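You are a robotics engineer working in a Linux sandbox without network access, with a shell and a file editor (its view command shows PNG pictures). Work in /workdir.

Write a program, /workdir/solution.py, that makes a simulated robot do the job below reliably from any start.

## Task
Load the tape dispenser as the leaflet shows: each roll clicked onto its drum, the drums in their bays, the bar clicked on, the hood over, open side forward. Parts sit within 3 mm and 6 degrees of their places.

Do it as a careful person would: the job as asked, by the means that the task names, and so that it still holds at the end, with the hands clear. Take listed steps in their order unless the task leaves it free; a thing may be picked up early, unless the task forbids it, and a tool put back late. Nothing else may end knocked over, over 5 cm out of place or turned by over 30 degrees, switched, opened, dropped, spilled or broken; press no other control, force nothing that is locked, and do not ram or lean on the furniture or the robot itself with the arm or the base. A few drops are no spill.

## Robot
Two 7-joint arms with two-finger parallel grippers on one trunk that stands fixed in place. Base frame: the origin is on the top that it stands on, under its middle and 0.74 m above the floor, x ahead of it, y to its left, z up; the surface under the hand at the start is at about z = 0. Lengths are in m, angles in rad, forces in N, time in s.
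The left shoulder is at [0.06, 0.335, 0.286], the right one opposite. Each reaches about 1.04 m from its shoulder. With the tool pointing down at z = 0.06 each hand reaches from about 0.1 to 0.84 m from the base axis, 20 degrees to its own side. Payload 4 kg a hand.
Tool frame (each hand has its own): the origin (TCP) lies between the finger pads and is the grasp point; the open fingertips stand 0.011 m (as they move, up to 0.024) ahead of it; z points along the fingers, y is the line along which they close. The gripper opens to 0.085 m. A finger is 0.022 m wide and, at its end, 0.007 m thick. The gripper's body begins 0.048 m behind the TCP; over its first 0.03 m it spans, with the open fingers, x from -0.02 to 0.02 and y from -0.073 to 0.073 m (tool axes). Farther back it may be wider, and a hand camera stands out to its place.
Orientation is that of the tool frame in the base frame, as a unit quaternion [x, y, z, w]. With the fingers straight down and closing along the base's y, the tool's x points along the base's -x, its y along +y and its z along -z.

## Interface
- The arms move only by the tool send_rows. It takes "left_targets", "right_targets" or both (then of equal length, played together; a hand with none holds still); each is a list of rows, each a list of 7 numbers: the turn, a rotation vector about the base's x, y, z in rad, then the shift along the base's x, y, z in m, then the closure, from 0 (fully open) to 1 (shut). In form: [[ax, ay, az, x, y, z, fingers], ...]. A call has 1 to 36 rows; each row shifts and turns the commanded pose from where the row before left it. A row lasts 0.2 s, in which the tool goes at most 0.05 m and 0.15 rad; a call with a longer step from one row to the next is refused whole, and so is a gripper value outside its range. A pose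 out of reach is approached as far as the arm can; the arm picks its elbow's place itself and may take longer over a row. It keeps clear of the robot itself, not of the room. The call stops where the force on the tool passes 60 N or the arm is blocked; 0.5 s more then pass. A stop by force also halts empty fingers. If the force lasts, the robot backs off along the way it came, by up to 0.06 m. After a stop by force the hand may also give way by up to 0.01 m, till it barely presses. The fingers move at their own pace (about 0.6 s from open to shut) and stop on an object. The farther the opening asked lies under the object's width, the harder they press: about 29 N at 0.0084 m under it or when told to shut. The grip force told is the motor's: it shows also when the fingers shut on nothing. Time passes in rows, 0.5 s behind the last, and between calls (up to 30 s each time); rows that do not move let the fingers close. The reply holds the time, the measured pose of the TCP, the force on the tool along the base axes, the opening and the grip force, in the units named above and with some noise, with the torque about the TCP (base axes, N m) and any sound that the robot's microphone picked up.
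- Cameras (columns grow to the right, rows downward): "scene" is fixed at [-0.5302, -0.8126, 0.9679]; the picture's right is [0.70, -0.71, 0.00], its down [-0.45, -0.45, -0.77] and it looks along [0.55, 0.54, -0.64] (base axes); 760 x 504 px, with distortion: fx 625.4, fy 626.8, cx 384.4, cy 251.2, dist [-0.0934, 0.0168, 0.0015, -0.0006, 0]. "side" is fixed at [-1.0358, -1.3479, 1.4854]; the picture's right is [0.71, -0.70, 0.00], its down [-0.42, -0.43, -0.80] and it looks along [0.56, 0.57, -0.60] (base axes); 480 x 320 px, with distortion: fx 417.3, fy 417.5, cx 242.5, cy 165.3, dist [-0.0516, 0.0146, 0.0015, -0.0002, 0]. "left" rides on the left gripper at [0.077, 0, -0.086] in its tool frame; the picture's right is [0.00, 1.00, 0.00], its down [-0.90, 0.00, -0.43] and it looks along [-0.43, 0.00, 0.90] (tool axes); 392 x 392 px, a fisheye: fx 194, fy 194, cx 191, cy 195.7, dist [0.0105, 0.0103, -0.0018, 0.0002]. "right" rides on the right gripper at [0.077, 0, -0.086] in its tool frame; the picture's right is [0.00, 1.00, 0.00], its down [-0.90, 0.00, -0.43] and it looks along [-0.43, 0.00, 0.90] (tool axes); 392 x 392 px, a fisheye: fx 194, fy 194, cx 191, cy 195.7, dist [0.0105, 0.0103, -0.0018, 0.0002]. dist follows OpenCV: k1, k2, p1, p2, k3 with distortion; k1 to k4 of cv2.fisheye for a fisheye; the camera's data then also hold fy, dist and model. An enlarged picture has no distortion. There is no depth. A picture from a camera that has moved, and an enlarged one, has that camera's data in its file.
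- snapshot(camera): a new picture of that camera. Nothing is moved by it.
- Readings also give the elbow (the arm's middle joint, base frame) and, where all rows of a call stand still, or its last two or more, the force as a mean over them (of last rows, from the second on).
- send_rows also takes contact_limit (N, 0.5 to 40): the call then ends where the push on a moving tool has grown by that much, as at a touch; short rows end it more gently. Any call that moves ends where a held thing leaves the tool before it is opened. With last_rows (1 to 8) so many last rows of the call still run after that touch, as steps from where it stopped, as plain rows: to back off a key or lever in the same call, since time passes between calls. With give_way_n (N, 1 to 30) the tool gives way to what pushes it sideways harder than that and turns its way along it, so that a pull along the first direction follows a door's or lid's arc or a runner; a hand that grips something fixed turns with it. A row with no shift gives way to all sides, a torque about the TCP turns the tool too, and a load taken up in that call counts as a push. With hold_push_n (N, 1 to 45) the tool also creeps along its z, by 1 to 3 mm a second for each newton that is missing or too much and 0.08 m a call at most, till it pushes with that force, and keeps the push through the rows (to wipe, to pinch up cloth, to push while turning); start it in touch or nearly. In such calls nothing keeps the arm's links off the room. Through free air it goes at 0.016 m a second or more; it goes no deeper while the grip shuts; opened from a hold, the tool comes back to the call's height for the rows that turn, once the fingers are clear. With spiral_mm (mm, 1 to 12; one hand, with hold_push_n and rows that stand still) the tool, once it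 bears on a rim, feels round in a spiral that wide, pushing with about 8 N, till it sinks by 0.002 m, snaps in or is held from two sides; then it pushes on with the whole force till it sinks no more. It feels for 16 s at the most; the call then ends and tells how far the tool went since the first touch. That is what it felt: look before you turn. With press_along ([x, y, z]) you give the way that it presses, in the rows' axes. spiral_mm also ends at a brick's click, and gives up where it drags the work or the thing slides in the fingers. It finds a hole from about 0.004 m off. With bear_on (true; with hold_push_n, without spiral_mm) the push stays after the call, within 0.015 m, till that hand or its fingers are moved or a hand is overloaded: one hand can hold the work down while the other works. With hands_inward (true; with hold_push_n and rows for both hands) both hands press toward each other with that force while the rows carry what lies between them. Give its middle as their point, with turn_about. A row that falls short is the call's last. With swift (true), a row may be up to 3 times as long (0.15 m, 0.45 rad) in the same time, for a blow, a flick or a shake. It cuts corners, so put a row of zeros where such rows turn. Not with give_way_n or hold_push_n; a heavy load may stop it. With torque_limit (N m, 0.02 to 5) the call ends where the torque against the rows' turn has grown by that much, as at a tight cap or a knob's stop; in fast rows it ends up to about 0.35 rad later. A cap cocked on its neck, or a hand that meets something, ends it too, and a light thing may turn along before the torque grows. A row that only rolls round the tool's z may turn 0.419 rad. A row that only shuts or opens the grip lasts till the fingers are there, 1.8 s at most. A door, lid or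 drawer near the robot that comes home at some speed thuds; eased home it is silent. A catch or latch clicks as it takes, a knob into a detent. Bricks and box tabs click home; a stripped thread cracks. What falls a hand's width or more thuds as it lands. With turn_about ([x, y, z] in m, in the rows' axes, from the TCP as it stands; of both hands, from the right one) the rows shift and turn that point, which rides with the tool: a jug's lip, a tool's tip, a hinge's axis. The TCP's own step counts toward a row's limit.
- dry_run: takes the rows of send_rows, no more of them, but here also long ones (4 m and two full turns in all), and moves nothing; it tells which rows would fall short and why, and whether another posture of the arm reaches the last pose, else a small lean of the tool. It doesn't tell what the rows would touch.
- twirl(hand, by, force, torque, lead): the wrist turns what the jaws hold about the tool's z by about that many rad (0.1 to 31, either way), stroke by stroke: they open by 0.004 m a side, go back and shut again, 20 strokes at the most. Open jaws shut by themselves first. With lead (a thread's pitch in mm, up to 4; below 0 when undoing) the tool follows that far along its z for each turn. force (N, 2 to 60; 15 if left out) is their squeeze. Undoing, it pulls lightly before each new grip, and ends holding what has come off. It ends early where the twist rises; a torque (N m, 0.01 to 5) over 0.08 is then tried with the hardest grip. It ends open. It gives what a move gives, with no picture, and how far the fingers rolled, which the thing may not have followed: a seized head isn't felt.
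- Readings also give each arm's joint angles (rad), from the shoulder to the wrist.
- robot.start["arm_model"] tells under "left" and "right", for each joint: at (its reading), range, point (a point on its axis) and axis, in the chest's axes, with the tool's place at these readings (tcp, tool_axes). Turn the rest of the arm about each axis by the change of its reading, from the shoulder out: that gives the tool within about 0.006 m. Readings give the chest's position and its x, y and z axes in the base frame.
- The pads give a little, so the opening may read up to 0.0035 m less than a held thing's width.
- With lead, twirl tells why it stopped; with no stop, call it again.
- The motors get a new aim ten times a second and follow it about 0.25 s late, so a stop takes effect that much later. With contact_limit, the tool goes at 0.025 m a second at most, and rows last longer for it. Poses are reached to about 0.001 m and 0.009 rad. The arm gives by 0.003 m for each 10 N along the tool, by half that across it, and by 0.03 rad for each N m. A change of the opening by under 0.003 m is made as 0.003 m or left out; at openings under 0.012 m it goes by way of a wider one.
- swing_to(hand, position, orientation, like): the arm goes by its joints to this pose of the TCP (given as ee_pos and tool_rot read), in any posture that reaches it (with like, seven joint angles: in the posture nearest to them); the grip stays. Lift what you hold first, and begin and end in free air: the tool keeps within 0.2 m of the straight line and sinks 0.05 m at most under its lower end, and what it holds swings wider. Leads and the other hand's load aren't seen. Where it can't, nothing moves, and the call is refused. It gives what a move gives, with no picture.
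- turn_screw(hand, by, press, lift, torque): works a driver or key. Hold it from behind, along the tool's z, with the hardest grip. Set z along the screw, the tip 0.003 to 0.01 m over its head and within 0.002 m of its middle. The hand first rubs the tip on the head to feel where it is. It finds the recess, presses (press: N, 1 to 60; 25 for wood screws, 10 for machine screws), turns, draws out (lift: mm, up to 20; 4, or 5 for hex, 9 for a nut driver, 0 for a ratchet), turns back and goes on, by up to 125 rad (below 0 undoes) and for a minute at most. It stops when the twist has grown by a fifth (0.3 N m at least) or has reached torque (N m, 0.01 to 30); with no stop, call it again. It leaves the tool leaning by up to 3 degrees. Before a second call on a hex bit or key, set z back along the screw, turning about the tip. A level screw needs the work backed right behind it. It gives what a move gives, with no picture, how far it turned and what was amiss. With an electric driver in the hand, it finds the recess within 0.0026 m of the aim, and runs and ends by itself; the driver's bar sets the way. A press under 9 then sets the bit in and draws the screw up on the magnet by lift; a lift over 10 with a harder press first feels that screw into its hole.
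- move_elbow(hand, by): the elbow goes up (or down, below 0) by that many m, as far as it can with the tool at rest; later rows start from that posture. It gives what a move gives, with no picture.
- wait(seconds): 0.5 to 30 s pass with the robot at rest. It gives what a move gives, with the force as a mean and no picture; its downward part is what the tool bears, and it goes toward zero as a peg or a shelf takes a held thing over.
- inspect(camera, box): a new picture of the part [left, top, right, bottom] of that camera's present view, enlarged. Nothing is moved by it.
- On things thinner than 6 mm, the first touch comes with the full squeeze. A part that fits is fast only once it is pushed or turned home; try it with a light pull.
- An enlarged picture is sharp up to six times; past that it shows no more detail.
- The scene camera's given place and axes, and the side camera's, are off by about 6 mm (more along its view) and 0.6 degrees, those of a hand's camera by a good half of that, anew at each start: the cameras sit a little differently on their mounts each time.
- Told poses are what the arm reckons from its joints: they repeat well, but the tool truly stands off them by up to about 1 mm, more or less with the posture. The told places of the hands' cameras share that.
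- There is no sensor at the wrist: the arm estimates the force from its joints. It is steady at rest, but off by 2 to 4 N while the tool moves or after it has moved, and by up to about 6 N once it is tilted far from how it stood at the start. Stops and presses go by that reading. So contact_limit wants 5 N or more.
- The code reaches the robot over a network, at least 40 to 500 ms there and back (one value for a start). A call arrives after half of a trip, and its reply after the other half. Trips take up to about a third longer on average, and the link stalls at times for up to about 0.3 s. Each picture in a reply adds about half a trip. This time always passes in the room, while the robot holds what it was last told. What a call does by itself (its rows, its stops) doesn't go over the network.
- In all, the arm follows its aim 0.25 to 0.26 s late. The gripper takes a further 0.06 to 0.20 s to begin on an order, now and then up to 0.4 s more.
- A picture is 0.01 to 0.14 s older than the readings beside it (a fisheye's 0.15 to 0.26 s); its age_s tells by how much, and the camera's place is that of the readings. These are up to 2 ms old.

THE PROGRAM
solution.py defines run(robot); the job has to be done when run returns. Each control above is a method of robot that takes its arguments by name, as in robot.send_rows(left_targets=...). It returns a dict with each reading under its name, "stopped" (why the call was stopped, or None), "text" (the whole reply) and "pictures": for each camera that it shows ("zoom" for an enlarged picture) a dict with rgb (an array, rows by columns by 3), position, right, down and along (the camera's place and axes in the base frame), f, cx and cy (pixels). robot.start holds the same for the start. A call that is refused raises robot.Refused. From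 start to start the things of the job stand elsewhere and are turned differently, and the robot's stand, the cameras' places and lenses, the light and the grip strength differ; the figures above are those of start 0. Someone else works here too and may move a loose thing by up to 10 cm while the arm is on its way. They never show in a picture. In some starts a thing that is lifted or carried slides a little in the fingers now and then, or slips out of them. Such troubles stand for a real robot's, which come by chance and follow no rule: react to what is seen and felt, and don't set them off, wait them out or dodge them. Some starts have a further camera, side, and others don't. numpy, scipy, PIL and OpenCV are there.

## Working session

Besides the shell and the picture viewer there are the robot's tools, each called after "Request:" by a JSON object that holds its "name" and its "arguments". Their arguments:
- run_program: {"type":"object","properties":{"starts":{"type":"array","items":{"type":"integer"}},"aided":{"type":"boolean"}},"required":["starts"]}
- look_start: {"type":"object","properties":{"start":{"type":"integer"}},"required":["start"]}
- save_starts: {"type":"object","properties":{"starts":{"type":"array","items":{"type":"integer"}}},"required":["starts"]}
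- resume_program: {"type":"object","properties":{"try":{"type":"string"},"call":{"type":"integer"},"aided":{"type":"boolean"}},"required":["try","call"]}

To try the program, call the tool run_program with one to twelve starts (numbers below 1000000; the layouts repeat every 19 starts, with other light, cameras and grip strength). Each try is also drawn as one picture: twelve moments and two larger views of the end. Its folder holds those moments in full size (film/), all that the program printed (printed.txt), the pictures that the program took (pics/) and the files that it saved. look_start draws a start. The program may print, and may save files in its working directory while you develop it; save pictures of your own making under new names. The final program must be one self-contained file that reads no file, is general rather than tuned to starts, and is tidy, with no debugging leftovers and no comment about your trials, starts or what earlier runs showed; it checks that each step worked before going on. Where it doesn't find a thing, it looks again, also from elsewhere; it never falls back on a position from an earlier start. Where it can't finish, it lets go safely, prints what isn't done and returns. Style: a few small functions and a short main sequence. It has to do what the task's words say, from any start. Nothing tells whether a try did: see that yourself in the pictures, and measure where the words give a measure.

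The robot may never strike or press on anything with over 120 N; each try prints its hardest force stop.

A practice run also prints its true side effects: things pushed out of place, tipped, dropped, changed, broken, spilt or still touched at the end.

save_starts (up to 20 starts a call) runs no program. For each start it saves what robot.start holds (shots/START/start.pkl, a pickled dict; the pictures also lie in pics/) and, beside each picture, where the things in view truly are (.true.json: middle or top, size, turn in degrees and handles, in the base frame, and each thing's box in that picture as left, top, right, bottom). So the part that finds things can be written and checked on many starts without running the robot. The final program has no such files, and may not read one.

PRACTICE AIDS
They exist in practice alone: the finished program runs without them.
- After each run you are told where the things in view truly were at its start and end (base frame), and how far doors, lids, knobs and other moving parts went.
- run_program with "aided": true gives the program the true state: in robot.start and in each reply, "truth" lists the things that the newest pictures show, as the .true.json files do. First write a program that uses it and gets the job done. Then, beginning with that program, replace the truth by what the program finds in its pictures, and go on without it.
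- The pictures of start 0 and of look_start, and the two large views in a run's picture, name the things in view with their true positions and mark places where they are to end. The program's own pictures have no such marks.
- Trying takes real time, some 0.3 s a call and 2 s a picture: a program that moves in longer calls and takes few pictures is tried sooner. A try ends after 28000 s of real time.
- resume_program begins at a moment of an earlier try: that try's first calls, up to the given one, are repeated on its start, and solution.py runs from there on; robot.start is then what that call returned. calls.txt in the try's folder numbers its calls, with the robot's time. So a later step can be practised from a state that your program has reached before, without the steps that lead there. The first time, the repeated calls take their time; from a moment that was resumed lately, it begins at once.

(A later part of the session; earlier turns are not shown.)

```bash
cd /workdir; cat src/h_job.py
```

```text
# ---------------------------------------------------------------- picking and placing

LIFT = 0.13
HANDOVER_COST = 4.0
PICK_WAYS = (0.05 * Z, LIFT * Z)
NUDGES = np.array([(0, 0, 0), (1, 0, 0), (-1, 0, 0), (0, 1, 0), (0, -1, 0), (2, 0.7, 0), (-2, -0.7, 0),
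                   (-0.7, 2, 0), (0.7, -2, 0)]) * MM


def grasp_costs(hand, thing):
    """For each grasp, the cost of taking the thing from where it lies, and the posture over it."""
    tools = thing.pose @ np.array([grasp.tool for grasp in thing.grasps])
    usable = (tools[:, 2, 2] < -0.3) & (np.abs(tools[:, 2, 1]) < 0.2)
    cost, joints = np.full(len(tools), np.inf), np.zeros((len(tools), 7))
    room = Room(hand, [thing], other_arm=False)
    for opening in {grasp.opening for grasp in thing.grasps}:
        some = usable & [grasp.opening == opening for grasp in thing.grasps]
        if some.any():
            cost[some], joints[some] = room.rate(tools[some], hand_balls(opening), PICK_WAYS)
    return cost + [grasp.cost for grasp in thing.grasps], joints


def off_diagonal(drum, tools):
    """0 where the fingers close midway between a drum's spokes, 1 where they close along a spoke."""
    closing = tools[..., :3, 1] @ drum.pose[:3, :3]
    return (closing[..., 0] ** 2 - closing[..., 1] ** 2) ** 2


def goal_costs(hand, thing, grasps, goal):
    """Costs and postures, by grasp and by pose of the goal, of bringing the thing there."""
    tools = (goal.base.pose @ np.array(goal.poses))[None] @ np.array([grasp.tool for grasp in grasps])[:, None]
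    cost, joints = np.full(tools.shape[:2], np.inf), np.zeros((*tools.shape[:2], 7))
    room = Room(hand, [thing], other_arm=False)
    for opening in {grasp.opening for grasp in grasps}:
        some = (tools[..., 2, 2] < -0.3) & np.array([[grasp.opening == opening] for grasp in grasps])
        if some.any():
            ways = (goal.stages[0] / 2 * Z, goal.stages[0] * Z)
            cost[some], joints[some] = room.rate(tools[some], hand_balls(opening - 4 * MM), ways, least=0)
    return cost + 5 * thing.soft * off_diagonal(goal.base, tools), joints


def onward_costs(bench, thing, goal):
    """By hand and grasp, the cost of going on to the goal, with a handover or two if need be."""
    direct = {hand: goal_costs(hand, thing, thing.grasps, goal)[0].min(1) for hand in bench.hands}
    passing = HANDOVER_COST * (np.inf if thing.twin is not None else 3 if thing.soft else 1)
    return {hand: np.minimum(direct[hand], min(passing + direct[hand.other].min(), 2 * passing + direct[hand].min()))
            for hand in bench.hands}


def close_in(bench, hand, thing, grasp, way, distances):
    """Comes to a grasp from one side, looking at the thing at each distance, and shuts the fingers."""
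    for distance in distances:
        expected = thing.pose
        hand.reach(frame(distance * way) @ thing.pose @ grasp.tool, speed=0.015)
        if not locate(bench, hand, thing, KNOWN * (2, 2, 2, 2, 2, 3), LOOSE, TUMBLED) or apart(expected, thing.pose)[0] > 0.015:
            thing.sure = False
            raise Trouble(f"the {thing.name} isn't where it was")
    hand.reach(frame(0.016 * way) @ thing.pose @ grasp.tool)
    hand.reach(thing.pose @ grasp.tool, speed=0.004, contact_limit=7)
    hand.take_hold(thing, grasp)


def pick(bench, thing, goal):
    onward, choices = onward_costs(bench, thing, goal), []
    for hand in bench.hands:
        cost, joints = grasp_costs(hand, thing)
        k = np.argmin(cost + onward[hand])
        choices.append((cost[k] + onward[hand][k], hand, thing.grasps[k], joints[k]))
    cost, hand, grasp, joints = min(choices, key=lambda choice: choice[0])
    if cost == np.inf:
        raise Trouble(f"no way to carry the {thing.name} to its place")
    hand.set_opening(grasp.opening)
    travel(hand, joints)
    close_in(bench, hand, thing, grasp, Z, (LIFT, 0.04))
    hand.reach(raised(hand.pose, 0.02), speed=0.005)
    hand.reach(raised(hand.pose, LIFT - 0.02), speed=0.015)


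def meeting_poses(giver):
    """Tool poses in which a hand holds its load out to the other."""
    toward = np.sign(giver.other.chain.points[0, 1])
    poses = []
    for x, y, z in itertools.product((0.27, 0.38, 0.5), (-0.16, 0, 0.16), (0.24, 0.36)):
        for bearing, slope in itertools.product((40, 80), (0, 45, 80)):
            pointing = carry(spin(toward * bearing * DEG) @ spin(slope * DEG, Y), X)
            poses += [axes_frame(unit(np.cross(Z, pointing)), pointing, (x, y, z)) @ roll for roll in QUARTERS]
    return np.array(poses)


def receiving_costs(taker, thing, pose, giver_balls):
    """For each grasp, the cost of taking the thing from the other hand, and the posture before it."""
    room = Room(taker, [thing], other_arm=False, extra=giver_balls)
    tools = pose @ np.array([grasp.tool for grasp in thing.grasps])
    cost, joints = np.full(len(tools), np.inf), np.zeros((len(tools), 7))
    for opening in {grasp.opening for grasp in thing.grasps}:
        some = np.array([grasp.opening == opening and grasp.cost == 0 for grasp in thing.grasps])
        if some.any():
            cost[some], joints[some] = room.rate(tools[some], hand_balls(opening), (-0.045 * Z, -0.09 * Z),
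                                                 least=8 * MM, in_tool=True, upright=0.1)
    return cost, joints


def hand_over(bench, giver, goal):
    thing, taker = giver.load, giver.other
    onward = onward_costs(bench, thing, goal)[taker]
    tools = meeting_poses(giver)
    room = Room(giver, other_arm=False)
    cost, joints = room.rate(tools, giver.carried(), (-0.07 * Z,), least=0.03, in_tool=True, upright=0.1)
    plans = []
    for k in np.argsort(cost + RANDOM.uniform(0, 0.7, len(cost)))[:24]:
        if cost[k] < np.inf:
            posture = giver.chain.solve(tools[k:k + 1], joints[k])[0]
            body = giver.chain.balls(posture, hand_balls(giver.opening))[0]
            taking = receiving_costs(taker, thing, tools[k] @ giver.grip, body)[0]
            plans.append((cost[k] + (taking + onward).min(), posture[0]))
    total, posture = min(plans, key=lambda plan: plan[0], default=(np.inf, None))
    if total == np.inf:
        raise Trouble(f"no way to pass the {thing.name} from hand to hand")
    travel(giver, posture)
    locate_load(bench, giver)
    cost, joints = receiving_costs(taker, thing, thing.pose, giver.body())
    k = np.argmin(cost + onward)
    if cost[k] + onward[k] == np.inf:
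        giver.shunned.append(giver.pose)
        raise Trouble(f"the {thing.name} is held out badly")
    grasp = thing.grasps[k]
    taker.set_opening(grasp.opening)
    travel(taker, joints[k], other_stays=True)
    close_in(bench, taker, thing, grasp, -(thing.pose @ grasp.tool)[:3, 2], (0.09, 0.035))
    giver.let_go(giver.width + 0.02)
    giver.reach(giver.pose @ frame(-0.07 * Z), speed=0.012)


def held_grasp(hand):
    tool = inverse(hand.grip)
    nearest = min(hand.load.grasps, key=lambda g: abs(g.width - hand.width) + np.linalg.norm((g.tool - tool)[:3, 3]))
    return nearest._replace(tool=tool)


def sink(hand, target, slack):
    """Goes down till something is touched; tells whether the tool came within slack of the target."""
    for limit in (6, 8):
        hand.move(raised(target, -1 * MM), speed=0.0025, contact_limit=limit)
        hand.check_load()
        if hand.pose[2, 3] - target[2, 3] < slack:
            return True
    return False


def take_aim(bench, hand, goal, place):
    """Looks at the load and at its base, and lines them up; gives the tool's pose for the place."""
    if not locate_load(bench, hand):
        raise Trouble(f"the {hand.load.name} can't be made out in the hand")
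    if not locate(bench, hand, goal.base, KNOWN, LYING):
        goal.base.sure = False
        raise Trouble(f"the {goal.base.name} isn't where it was")
    target = goal.base.pose @ place @ inverse(hand.grip)
    for _ in range(3):
        off = carry(target @ hand.grip, hand.load.probes) - carry(hand.load.pose, hand.load.probes)
        if np.abs(off[:, :2]).max() > 0.45 * MM:
            hand.move(raised(target, -off[:, 2].mean()), speed=0.005)
    return target


def lower(bench, hand, goal, place):
    """Lowers the load stage by stage. Where it catches on an edge, it is tried a little to the side."""
    stages, nudges = [*goal.stages[1:], 0], list(NUDGES)
    hand.reach(raised(goal.base.pose @ place @ inverse(hand.grip), goal.stages[0]))
    while stages:
        target, height = take_aim(bench, hand, goal, frame(nudges[0]) @ place), hand.pose[2, 3]
        if sink(hand, raised(target, stages[0]), goal.slack):
            stages.pop(0)
            continue
        hand.move(raised(hand.pose, min(height - hand.pose[2, 3], 0.014)), speed=0.005)
        nudges.pop(0)
        if not nudges:
            raise Trouble(f"the {hand.load.name} catches on something")


def back_off(hand, grasp):
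    hand.let_go(grasp.opening - 4 * MM)
    hand.reach(raised(hand.pose, 0.03), speed=0.006)
    hand.reach(raised(hand.pose, 0.065))


def put(bench, hand, goal):
    """Sets the load in its place, lets go, and looks where it has come to lie."""
    thing, grasp = hand.load, held_grasp(hand)
    cost, joints = goal_costs(hand, thing, [grasp], goal)
    k = np.argmin(cost[0])
    travel(hand, joints[0, k])
    lower(bench, hand, goal, goal.poses[k])
    thing.sure = False
    back_off(hand, grasp)
    thing.pose = raised(goal.base.pose @ goal.poses[k], (10 * MM - 2 * thing.middle[2]) * thing.soft)
    thing.sure = locate(bench, hand, thing, KNOWN * (1, 1, 2, 4, 4, 4), LOOSE, TUMBLED, TUMBLED)


def set_down(bench, hand):
    """Lays the load on a free part of the table."""
    thing, grasp, leaflet = hand.load, held_grasp(hand), bench.things["leaflet"]
    spots = np.array(lattice(np.arange(-0.5, 0.51, 0.05), np.arange(-0.45, -0.17, 0.05), 0))
    free = Room(hand, [thing]).things.query(carry(leaflet.pose, spots))[0] - np.abs(thing.probes[:, :2]).max()
    poses = [frame(spot) @ turn @ rest for spot in spots[np.argsort(-free)[:24]] for turn in yaws(45)
             for rest, _ in thing.rests]
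    cost, joints = goal_costs(hand, thing, [grasp], Goal(leaflet, poses, (LIFT,), 0))
    k = np.argmin(cost[0])
    if cost[0, k] == np.inf:
        raise Trouble(f"there is no place to lay the {thing.name} down")
    travel(hand, joints[0, k])
    sink(hand, leaflet.pose @ poses[k] @ grasp.tool, 3 * MM)
    thing.sure = False
    back_off(hand, grasp)


def rise(bench):
    """Takes both hands up out of the things."""
    for hand in bench.hands:
        lowest = carry(hand.pose, hand.carried()[:, :3])[:, 2].min()
        if lowest < bench.floor:
            hand.move(raised(hand.pose, bench.floor + 0.01 - lowest), speed=0.012)


def offsets(thing, goal):
    """How far the thing is from the nearest pose of the goal: sideways, upward, and in angle."""
    places = goal.base.pose @ np.array(goal.poses)
    shift, angle = thing.centre - carry(places, thing.middle), apart(places, thing.pose)[1]
    k = np.argmin(np.linalg.norm(shift, axis=1) + 0.03 * angle)
    if len(goal.poses) > 8:
        angle[k] = np.arccos(np.clip(places[k, :3, 2] @ thing.pose[:3, 2], -1, 1))
    return np.linalg.norm(shift[k, :2]), shift[k, 2], angle[k]


def is_at(thing, goal, side=2.2 * MM, height=2 * MM, angle=4 * DEG):
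    return thing.sure and bool(np.all(np.abs(offsets(thing, goal)) < (side, height, angle)))


def bring(bench, thing, goal, done):
    """Works on a thing till it is in its place, whatever it takes: finding, picking, passing, putting."""
    for _ in range(16):
        try:
            holder = next((hand for hand in bench.hands if hand.load is thing), None)
            if not goal.base.sure:
                find(bench, goal.base)
            elif not holder and not thing.sure:
                find(bench, thing)
            elif not holder and done():
                return
            elif not holder:
                pick(bench, thing, goal)
            elif goal_costs(holder, thing, [held_grasp(holder)], goal)[0].min() < np.inf:
                put(bench, holder, goal)
            else:
                hand_over(bench, holder, goal)
        except Missing:
            raise
        except Trouble as trouble:
            print(f"{trouble}; trying again")
            rise(bench)
    raise Trouble(f"the {thing.name} wouldn't go into its place")


def press(bench, thing, base, place, presses):
    """Presses a thing home on its base with the fingertips; tells whether it clicked."""
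    tools, choices = base.pose @ place @ np.array([grasp.tool for grasp in presses]), []
    for hand in bench.hands:
        room = Room(hand, [thing, base], other_arm=False)
        cost, joints = room.rate(tools, hand_balls(presses[0].opening), PICK_WAYS)
        cost += [grasp.cost for grasp in presses] + 0.3 * thing.soft * off_diagonal(base, tools)
        choices.append((cost.min(), hand, presses[cost.argmin()], joints[cost.argmin()]))
    cost, hand, grasp, joints = min(choices, key=lambda choice: choice[0])
    if cost == np.inf:
        raise Trouble(f"no way to press on the {thing.name}")
    hand.set_opening(grasp.opening)
    travel(hand, joints)
    hand.reach(raised(hand.pose, -0.06))
    if not locate(bench, hand, base, KNOWN, LYING):
        base.sure = thing.sure = False
        raise Trouble(f"the {base.name} isn't where it was")
    target, bench.sounds = base.pose @ place @ grasp.tool, ""
    hand.reach(raised(target, 0.04))
    sink(hand, raised(target, -2 * MM), 6 * MM)
    for force in (24, 34, 42):
        if "snap" not in bench.sounds:
            hand.send([np.zeros(6)] * 5, hold_push_n=force, press_along=[0, 0, -1])
    hand.reach(raised(hand.pose, 0.09))
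    return "snap" in bench.sounds


def insist(bench, step, *arguments):
    """Does a step, and does it again if it goes wrong."""
    for tries_left in range(3, -1, -1):
        try:
            return step(bench, *arguments)
        except Trouble as trouble:
            if not tries_left:
                raise
            print(f"{trouble}; beginning the step anew")
            clear_hands(bench)


def clear_hands(bench):
    rise(bench)
    for hand in bench.hands:
        for _ in range(3):
            try:
                if hand.load:
                    set_down(bench, hand)
            except Trouble as trouble:
                print(trouble)
            rise(bench)


# ---------------------------------------------------------------- the job

def hole_goal(board, x):
    places = [frame((x * MM, 0, HOLE_FLOOR * MM)) @ turn for turn in yaws(15)]
    return Goal(board, places, (0.11, 0.018), 3 * MM)


def stand_in_board(bench, drum, width):
    """Sees to it that the drum stands in a hole of the board where it can be worked on."""
    board = bench.things["board"]
    others = [t.centre for t in bench.things.values() if t.grasps and t is not drum and t.pose is not None
              and not t.soft]
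    choices = []
    for x in HOLES_X:
        goal = hole_goal(board, x)
        tools = board.pose @ goal.poses[0] @ np.array([grasp.tool for grasp in rim_presses(width)])
        if min(np.linalg.norm((centre - tools[:, :3, 3].mean(0))[:2]) for centre in others) > 0.075:
            cost = min(Room(hand, [drum], False).rate(tools, hand_balls(0.074), PICK_WAYS)[0].min()
                       for hand in bench.hands)
            choices.append((min(cost, 50) - 4 * is_at(drum, goal, 5 * MM, 6 * MM, 6 * DEG), x))
    if not choices:
        raise Trouble("no hole of the board is free")
    goal = hole_goal(board, min(choices)[1])
    bring(bench, drum, goal, lambda: is_at(drum, goal, 5 * MM, 6 * MM, 6 * DEG))


def load_drum(bench, colour):
    """Clicks the roll onto its drum, which from then on count as one thing."""
    width = ROLL_WIDTH[colour]
    drum, roll, loaded = map(bench.things.get, (f"{colour} drum", f"{width} mm roll", f"loaded {colour} drum"))
    stand_in_board(bench, drum, width)
    mouth = ROLL_SEAT + width - 9
    ends = (frame(mouth * MM * Z), frame((mouth + width) * MM * Z, np.pi * X))
    goal = Goal(drum, [turn @ end for turn in yaws(15) for end in ends], (0.1, 0.016), 4 * MM)
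    bring(bench, roll, goal, lambda: is_at(roll, goal, 3 * MM, (width + 2) * MM, 8 * DEG))
    if not press(bench, roll, drum, np.eye(4), rim_presses(width)):
        drum.sure = roll.sure = False
        raise Trouble(f"the {roll.name} didn't click")
    loaded.pose, loaded.sure = drum.pose, True
    for part in (drum, roll):
        part.pose, part.sure = None, False


def fill_bay(bench, colour):
    half = (ROLL_SEAT + ROLL_WIDTH[colour] / 2) * MM
    seat = frame((BAY_X[colour] * MM - half, AXLE_Y * MM, AXLE_Z * MM), np.pi / 2 * Y)
    goal = Goal(bench.things["dispenser"], [seat @ turn for turn in yaws(10)], (0.11, 0.026), 2.5 * MM)
    loaded = bench.things[f"loaded {colour} drum"]
    if loaded.pose is None:
        load_drum(bench, colour)
    bring(bench, loaded, goal, lambda: is_at(loaded, goal))


def fit_bar(bench):
    bar, seat = bench.things["bar"], frame((0, POST_Y * MM, (POST_Z + 6) * MM))
    places = [seat @ turn @ flip for turn in QUARTERS[::2] for flip in (np.eye(4), spin(np.pi, X))]
    goal = Goal(bench.things["dispenser"], places, (0.085, 0.02), 6 * MM)
    bring(bench, bar, goal, lambda: is_at(bar, goal, height=6 * MM))
    if not press(bench, bar, goal.base, seat, bar_presses()):
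        bar.sure = False
        raise Trouble("the bar didn't click")


def fit_hood(bench):
    hood, seat = bench.things["hood"], frame((0, AXLE_Y * MM, PLATE_Z * MM))
    goal = Goal(bench.things["dispenser"], [seat], (0.12, 0.078, 0.014), 2.5 * MM)
    bring(bench, hood, goal, lambda: is_at(hood, goal))


def run(robot):
    bench = Bench(robot)
    steps = {"finding the parts": (survey,),
             **{f"the {colour} drum with its roll": (fill_bay, colour) for colour in ROLL_WIDTH},
             "the bar": (fit_bar,), "the hood": (fit_hood,)}
    for name in list(steps):
        try:
            insist(bench, *steps[name])
        except Trouble as trouble:
            print(f"Giving up: {trouble}. Not done: {', '.join(steps)}.")
            break
        del steps[name]
    clear_hands(bench)
```

```bash
cd /workdir; cat src/e_things.py src/g_look.py
```

```text
# ---------------------------------------------------------------- the things and how they are held

Grasp = namedtuple("Grasp", "tool width opening cost")
# Poses in the frame of a base thing, the heights over them at which the aim is checked,
# and how far over them a thing may come to rest.
Goal = namedtuple("Goal", "base poses stages slack")


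def yaws(step):
    return [spin(angle * DEG) for angle in range(0, 360, step)]


def pinches(point, into, closing, width, opening, tilts, copies, cost=0.0):
    """Grasps with the lowest corner of the pads at a point (mm), leaning by these degrees."""
    grasps = []
    for tilt, across in itertools.product(sorted({*tilts, *-np.array(tilts)}), (closing, -closing)):
        z = carry(spin(tilt * DEG, across), into)
        x = np.cross(across, z)
        lead = PAD_HALF * np.sign(tilt) * (x - np.cross(across, into) * max(0, 1 - abs(tilt) / 45))
        tool = axes_frame(across, z, np.array(point) * MM + lead - tip_reach(width * MM) * z)
        grasps += [Grasp(copy @ tool, width * MM, opening * MM, cost + 0.6 * (tilt / 45) ** 2) for copy in copies]
    return grasps


def stub_grasps(width):
    half_turn = yaws(15)[:12]
    return (pinches((0, 0, ROLL_SEAT + width + 2), -Z, Y, 10, 32, (0, 15, 30, 45, 58), half_turn)
            + pinches((0, 0, 8), Z, Y, 10, 32, (0, 30), half_turn))


def face_grasps(width):
    copies = [quarter @ spin(turn * DEG) for quarter in QUARTERS for turn in (35, 45, 55)]
    return pinches((30, 0, ROLL_SEAT + width / 2), -X, Z, width, width + 16, (0,), copies)


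def wall_grasps(width):
    flip = frame((0, 0, width * MM), np.pi * X)
    return pinches((0, 41.7, max(2, width - 26)), -Z, Y, 8, 17, (0, 15, 30, 45, 58),
                   yaws(15) + [turn @ flip for turn in yaws(15)])


def rim_presses(width):
    return pinches((0, 0, ROLL_SEAT + width), -Z, Y, 74, 74, (0, 15, 30, 45), yaws(15)[:12])


def bar_presses():
    return pinches((0, 0, 6), -Z, X, 4, 4, (0, 15, 30), [np.eye(4)]) + pinches(
        (0, 0, 6), -Z, Y, 0, 0, (0, 15, 30, 45), [np.eye(4)], 0.5)


def bar_grasps():
    flips = [np.eye(4), spin(np.pi, X)]
    tilts = (0, 15, 30, 45)
    return (pinches((0, 0, -4), -Z, Y, 16, 36, tilts, flips) + pinches((0, 6, 0), Y, Z, 12, 32, tilts, flips, 1)
            + [grasp for x in (-40, 40) for grasp in pinches((x, 0, -4), -Z, Y, 16, 36, tilts, flips, 2)])


class Thing:
    """A thing's model, the ways it can lie (tilt, turn and period in degrees), and where it is."""

    def __init__(self, name, shape, rests, grasps=(), twin=None, soft=False):
        self.name, self.shape, self.grasps, self.soft = name, shape, list(grasps), soft
        self.twin = twin
        self.rests = []
        for tilt, turn, period in rests:
            pose = spin(tilt * DEG, X) @ spin(turn * DEG)
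            self.rests.append((raised(pose, -carry(pose, shape.skin)[:, 2].min()), period * DEG))
        self.middle = (shape.skin.min(0) + shape.skin.max(0)) / 2
        self.probes = shape.skin[thinned(shape.skin, np.ptp(shape.skin, axis=0).max() / 8)]
        self.pose, self.sure = None, False

    @property
    def centre(self):
        return carry(self.pose, self.middle)


def make_things():
    about = spin(np.pi)
    knob = pinches((0, 0, 118), -Z, Y, 19, 40, (0, 15, 30, 45), yaws(15)[:12])
    things = [Thing("leaflet", leaflet_shape(), [(0, 0, 360)]),
              Thing("carton", carton_shape(), [(0, 0, 180)]),
              Thing("dispenser", dispenser_shape(), [(0, 0, 360)], twin=about),
              Thing("board", board_shape(), [(0, 0, 180)]),
              Thing("hood", hood_shape(), [(0, 0, 180)], knob, twin=about),
              Thing("bar", bar_shape(), [(0, 0, 180), (90, 0, 180)], bar_grasps())]
    for colour, width in ROLL_WIDTH.items():
        fallen = [(tilt, 45, 360) for tilt in (19, 98, 148)]
        wheel = [(tilt, turn, 360) for tilt in (19, 90, 162) for turn in (0, 45)]
        things += [Thing(f"{colour} drum", Shape(drum_pieces(width), drum_paint(colour), step=2.5),
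                         [(0, 0, 90), (180, 0, 90), *fallen], stub_grasps(width)),
                   Thing(f"{width} mm roll", roll_shape(width), [(0, 0, 1), (90, 0, 180)], wall_grasps(width),
                         soft=True),
                   Thing(f"loaded {colour} drum", loaded_shape(colour), [(0, 0, 90), (180, 0, 90), *wheel],
                         stub_grasps(width) + face_grasps(width))]
    return {thing.name: thing for thing in things}


# ---------------------------------------------------------------- looking

# How far a pose may be off: shifts, then turns.
LYING = np.array([5 * MM, 5 * MM, 2.5 * MM, 0.6 * DEG, 0.6 * DEG, 4 * DEG])
LOOSE = np.array([5 * MM, 5 * MM, 5 * MM, 6 * DEG, 6 * DEG, 7 * DEG])
KNOWN = np.array([1.5 * MM, 1.5 * MM, 1.2 * MM, 0.6 * DEG, 0.6 * DEG, 0.8 * DEG])
IN_HAND = np.array([2.5 * MM, 0.8 * MM, 3 * MM, 2 * DEG, 5 * DEG, 2 * DEG])
TUMBLED = LOOSE * (1, 1, 1, 2.2, 2.2, 1.5)
# Shares of a model's edges that are found in a picture.
GOOD_FIT, SURE_FIT = 0.4, 0.72


class Bench:
    """The robot, and what is known of the things on the table."""

    def __init__(self, robot):
        self.robot, self.state = robot, dict(robot.start)
        self.hands = [Hand(self, side) for side in SIDES]
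        self.mounts = {camera: np.eye(4) for camera in robot.start["pictures"]}
        self.things = make_things()
        self.floor, self.sounds = 0.3, ""
        self.first = {camera: self.view(picture, camera) for camera, picture in robot.start["pictures"].items()}

    def call(self, name, **arguments):
        try:
            reply = getattr(self.robot, name)(**arguments)
        except self.robot.Refused as refusal:
            raise Refusal(str(refusal)) from refusal
        self.state.update(reply)
        self.sounds += str(reply.get("heard") or "")
        for hand in self.hands:
            if hand.load:
                hand.load.pose = hand.pose @ hand.grip
        return reply

    def view(self, picture, camera):
        body = np.vstack([MAST] + [balls for hand in self.hands for balls in (hand.chain.column, hand.body())])
        return View(picture, camera, self.mounts, body)

    def snapshot(self, camera):
        return self.view(self.call("snapshot", camera=camera)["pictures"][camera], camera)

    def foreseen(self, hand):
        """The view that a hand's camera would give now, without a new picture."""
        place = zip(("right", "down", "along", "position"), (hand.pose @ hand.eye)[:3].T)
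        return self.view({**self.robot.start["pictures"][hand.side], **dict(place)}, hand.side)

    def zoom(self, hand, thing):
        """A picture that is filled by the thing."""
        whole = self.foreseen(hand)
        pixels = whole.project(carry(thing.pose, thing.probes))
        pixels = pixels[pixels[:, 0] > -1e3]
        if len(pixels) > 3:
            rim = 0.014 * whole.focal[0] / np.linalg.norm(thing.centre - whole.pose[:3, 3])
            half = max(np.ptp(pixels, axis=0).max() / 2 + rim, 30)
            middle = ((pixels.min(0) + pixels.max(0)) / 2).clip(half, whole.size - half)
            if half < 125:
                corners = np.r_[middle - half, middle + half].astype(int).tolist()
                return self.view(self.call("inspect", camera=hand.side, box=corners)["pictures"]["zoom"], hand.side)
        return self.snapshot(hand.side)

    def wall(self):
        """A plane behind the leaflet, which stands with its back to the wall."""
        pose = self.things["leaflet"].pose
        if pose is None:
            return np.array([0, 0, 1, 1.0])
        normal = -pose[:3, 1]
        offsets = [0.1 - normal @ pose[:3, 3]] + [0.11 - normal @ hand.chain.points[1] for hand in self.hands]
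        return np.r_[normal, max(offsets)]

    def unhidden(self, thing, points, eye, through=()):
        """Which points have no other thing in front of them."""
        free = np.ones(len(points), bool)
        for other in self.things.values():
            if other is not thing and other.pose is not None and other not in through:
                back = inverse(other.pose)
                free &= ~hidden(other.shape.solids, carry(back, points), carry(back, eye))
        return free


def match_pose(bench, thing, views, guess, spread, pivot=None, shape=None):
    """The pose near a guess at which a thing fits the views, and the share of its edges that do.

    The pose varies in the axes of the pivot. A seventh value lets a soft ring flatten in the grip.
    """
    shape = shape or thing.shape
    pivot = frame(carry(guess, thing.middle)) if pivot is None else pivot
    local = inverse(pivot) @ guess
    middle = carry(local, thing.middle)

    def pose_at(values):
        return pivot @ frame(values[:3], values[3:6]) @ local

    def place(values, points):
        points = carry(local, points)
        if len(values) > 6:
            points = middle + (points - middle) * (1, 1 - values[6], 1)
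        return carry(pivot @ frame(values[:3], values[3:6]), points)

    def edges_in(values, view):
        eye = view.pose[:3, 3]
        edges = shape.visible(carry(inverse(pose_at(values)), eye))
        edges = edges[view.shows(place(values, edges[:, 0]))]
        return edges[bench.unhidden(thing, place(values, edges[:, 0]), eye)]

    values, share = fit(views, edges_in, place, spread)
    return pose_at(values), share


def best_match(bench, thing, view, spreads, pivot=None):
    """Corrects a thing's pose, searching ever wider till the fit is sure; tells whether it is there."""
    pose, share = None, GOOD_FIT
    for k, spread in enumerate(spreads):
        if share < SURE_FIT:
            found, fitting = match_pose(bench, thing, [view], thing.pose, spread, pivot)
            if fitting - 0.04 * k > share:
                pose, share = found, fitting - 0.04 * k
    if pose is not None:
        thing.pose = pose
    return pose is not None


def locate(bench, hand, thing, *spreads):
    return best_match(bench, thing, bench.zoom(hand, thing), spreads)


def locate_load(bench, hand):
    """Measures how the load sits in the fingers."""
    thing, view = hand.load, bench.zoom(hand, hand.load)
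    hand.check_load()
    pivot = hand.pose @ frame(Z * (tip_reach(hand.opening) - 5 * MM))
    spreads = [IN_HAND * (k, 1, k, 1, k, 1) for k in (1, 3)]
    if thing.soft:
        spreads = [np.r_[spread * (1, 2, 1, 1, 1, 1), 0.03] for spread in spreads]
    found = best_match(bench, thing, view, spreads, pivot)
    hand.grip = inverse(hand.pose) @ thing.pose
    hand.check_load(unseen=not found)
    return found


def outlooks(point, distances, eye):
    """Tool poses from which the hand's camera looks at a point."""
    directions = [Z] + [carry(turn @ spin(slope * DEG, Y), Z) for slope in (22, 42) for turn in yaws(40)]
    return np.array([axes_frame(unit(np.cross(d, X)), -d, point + distance * d) @ roll @ frame(-eye[:3, 3])
                     for d in directions for distance in distances for roll in yaws(72)])


def go_look(bench, point, distance, earlier, thing=None, hands=None):
    """Brings a camera to a clear view of a point that differs from the earlier ones."""
    mount = bench.hands[0].eye
    tools = outlooks(point, (distance, 1.45 * distance), mount)
    eyes = carry(tools, mount[:3, 3])
    cost = 2 * np.linalg.norm(eyes - point, axis=1) / distance
    cost += [4 * np.mean(~bench.unhidden(thing, point + 0.03 * np.array([X, Y, -X, -Y]), eye)) for eye in eyes]
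    for view in earlier:
        cost += 2.5 * np.exp(-np.sum((eyes - view.pose[:3, 3]) ** 2, 1) / (0.5 * distance) ** 2)
        cost += 1.5 * np.exp(-apart(tools @ mount, view.pose)[1] ** 2)
    choices = []
    for hand in hands or bench.hands:
        room = Room(hand, other_arm=False)
        effort, joints = room.rate(tools, hand.carried(), least=0.03)
        effort[carry(tools, hand.carried()[:, :3])[..., 2].min(1) < bench.floor + 0.015] = np.inf
        total = cost + 0.5 * effort + 3 * bool(hand.load) + 0.25 * np.abs(joints - hand.joints).max(1)
        choices += [(total[k], hand, joints[k]) for k in np.argsort(total)[:3] if total[k] < np.inf]
    for _, hand, joints in sorted(choices, key=lambda choice: choice[0]):
        load = hand.load
        try:
            travel(hand, joints)
            return hand
        except Trouble:
            if hand.load is not load:
                raise
    return None


def in_sight(bench, hand, thing):
    view, points = bench.foreseen(hand), carry(thing.pose, thing.probes)
    ray = view.pose[:3, 3] - thing.centre
    seen = view.shows(points, 12) & bench.unhidden(thing, points, view.pose[:3, 3])
    return seen.mean() > 0.8 and np.linalg.norm(ray) < 0.6 and unit(ray)[2] > 0.6


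def study(bench, thing, spread):
    """Checks a supposed pose of a thing in close views, against its look-alikes."""
    views = [bench.zoom(hand, thing) for hand in bench.hands if in_sight(bench, hand, thing)]
    for _ in range(3):
        if len(views) > (thing.twin is not None):
            guesses = [thing.pose] + [thing.pose @ thing.twin for _ in [0] if thing.twin is not None]
            fits = sorted((match_pose(bench, thing, views, guess, spread) for guess in guesses), key=lambda f: -f[1])
            pose, share = fits[0]
            rivals = [f[1] for f in fits[1:]] + [
                match_pose(bench, thing, views, thing.pose, spread, shape=other.shape)[1]
                for other in bench.things.values() if other.soft and thing.soft and other is not thing]
            lead = share - max(rivals, default=0)
            if share > GOOD_FIT and lead > 0.03:
                thing.pose, thing.sure = pose, True
                return True
            if len(views) > 1 and (share < 0.6 * GOOD_FIT or lead < -0.03):
                break
        if hand := go_look(bench, thing.centre, 0.27, views, thing):
            views.append(bench.zoom(hand, thing))
    return False


def identify(bench, thing, top, fallen):
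    """Tries the likeliest places of a thing in a top view."""
    taken = [other.centre for other in bench.things.values()
             if other.sure and other is not thing and other.grasps and other.soft == thing.soft]
    before = thing.pose
    found = top.candidates(thing.shape, thing.rests if fallen else thing.rests[:1])
    found = [(score, pose) for score, pose in found
             if all(np.linalg.norm((carry(pose, thing.middle) - centre)[:2]) > 0.025 for centre in taken)]
    for score, thing.pose in found[:3]:
        if score > 0.3 * found[0][0] and study(bench, thing, LOOSE if fallen else LYING):
            return True
    thing.pose = before
    return False


def screens(bench):
    return [(t.shape.solids, t.pose) for t in map(bench.things.get, ("leaflet", "carton")) if t.pose is not None]


def sweep(bench, points, distance):
    """Wide pictures of some points, each from a new side."""
    views = []
    for point in points:
        if hand := go_look(bench, point, distance, views):
            views.append(bench.snapshot(hand.side))
    return views


def table_points(bench, offsets):
    return [carry(bench.things["leaflet"].pose, (x, -0.28, 0)) for x in offsets]


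def find(bench, thing):
    """Looks for a thing that isn't where it was: near that place, then all over the table."""
    if thing.pose is not None:
        spot = thing.centre * (1, 1, 0)
        top = TopView(sweep(bench, [spot] * 3, 0.36), spot[:2] + [[-0.3], [0.3]], screens(bench))
        if identify(bench, thing, top, fallen=True):
            return
    thing.pose = None
    views = sweep(bench, table_points(bench, np.arange(-0.6, 0.7, 0.2)), 0.4)
    views += [bench.snapshot(camera) for camera in bench.mounts if camera not in SIDES]
    if not identify(bench, thing, TopView(views, TABLE_AREA, screens(bench)), fallen=True):
        raise Missing(f"the {thing.name} can't be found")


def calibrate(bench, hand):
    """Finds how the camera sits on the hand, from views of the dispenser; gives wide pictures too."""
    dispenser, views, wide, sightings = bench.things["dispenser"], [], [], []
    points = dispenser.probes[::5]
    for distance in (0.3, 0.25, 0.36, 0.25, 0.3, 0.25, 0.36, 0.3):
        if len(sightings) < 5 and go_look(bench, dispenser.centre, distance, views, dispenser, [hand]):
            views.append(bench.zoom(hand, dispenser))
            wide += [bench.snapshot(hand.side)] if len(wide) < 2 else []
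            fits = [match_pose(bench, dispenser, views[-1:], dispenser.pose @ turn, LYING * (1, 1, 2, 1, 1, 1))
                    for turn in (np.eye(4), dispenser.twin)[:1 if dispenser.sure else 2]]
            pose, share = max(fits, key=lambda f: f[1])
            if share > GOOD_FIT:
                dispenser.pose, dispenser.sure = pose, True
                sightings.append((views[-1].told, carry(inverse(views[-1].pose) @ pose, points)))
    if len(sightings) < 3:
        raise Trouble(f"the {hand.side} camera got no good views of the dispenser")

    def misses(values):
        truth = carry(dispenser.pose @ frame(values[6:9], values[9:]), points)
        mount = frame(values[:3], values[3:6])
        errors = [(carry(told @ mount, seen) - truth).ravel() / len(points) ** 0.5 for told, seen in sightings]
        return np.concatenate([*errors, values[:6] * (0.1, 0.1, 0.1, 0.05, 0.05, 0.05)]) / MM

    values = least_squares(misses, np.zeros(12), loss="soft_l1", f_scale=0.1).x
    bench.mounts[hand.side] = frame(values[:3], values[3:6])
    dispenser.pose = dispenser.pose @ frame(values[6:9], values[9:])
    return wide


def first_views(bench):
    """Wide pictures from high up, with the wrists turned three ways."""
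    views = list(bench.first.values())
    for hand in bench.hands:
        hand.reach(raised(hand.pose, max(0.35 - hand.pose[2, 3], 0.01)))
    for hand in bench.hands:
        out = (hand.pose[:3, 3] - hand.chain.points[0])[:2]
        joints = hand.chain.facing(np.arctan2(out[1], out[0]), 0.12, 1.3)[0]
        for roll in np.array([2.1, 0, -2.1]) * (1 if hand.joints[6] > 0 else -1):
            joints[6] = roll
            travel(hand, joints)
            views.append(bench.snapshot(hand.side))
    return views


def survey(bench):
    """Finds all the things, and calibrates both hand cameras on the way."""
    things, views = bench.things, first_views(bench)
    top = TopView(views, TABLE_AREA, [])
    for thing in (things["leaflet"], things["dispenser"]):
        found = top.candidates(thing.shape, thing.rests)
        if not found:
            raise Missing(f"the {thing.name} can't be found")
        fits = [match_pose(bench, thing, [v for v in views if v.camera in SIDES], pose, LYING) for _, pose in found]
        thing.pose = max(fits, key=lambda f: f[1])[0]
    bench.floor = 0.155
    for hand in bench.hands:
        views += calibrate(bench, hand)
    views += sweep(bench, table_points(bench, (-0.55, -0.4, 0.5)), 0.4)
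    top = TopView(views, TABLE_AREA, screens(bench))
    for score, pose in top.candidates(things["carton"].shape, things["carton"].rests)[:1]:
        things["carton"].pose = pose if score > 0.15 else None
    loose = [t for t in things.values() if t.pose is None and t.name != "carton" and "loaded" not in t.name]
    for thing in [t for t in loose if not identify(bench, t, top, fallen=False)]:
        find(bench, thing)
    bench.floor = 0.125
```

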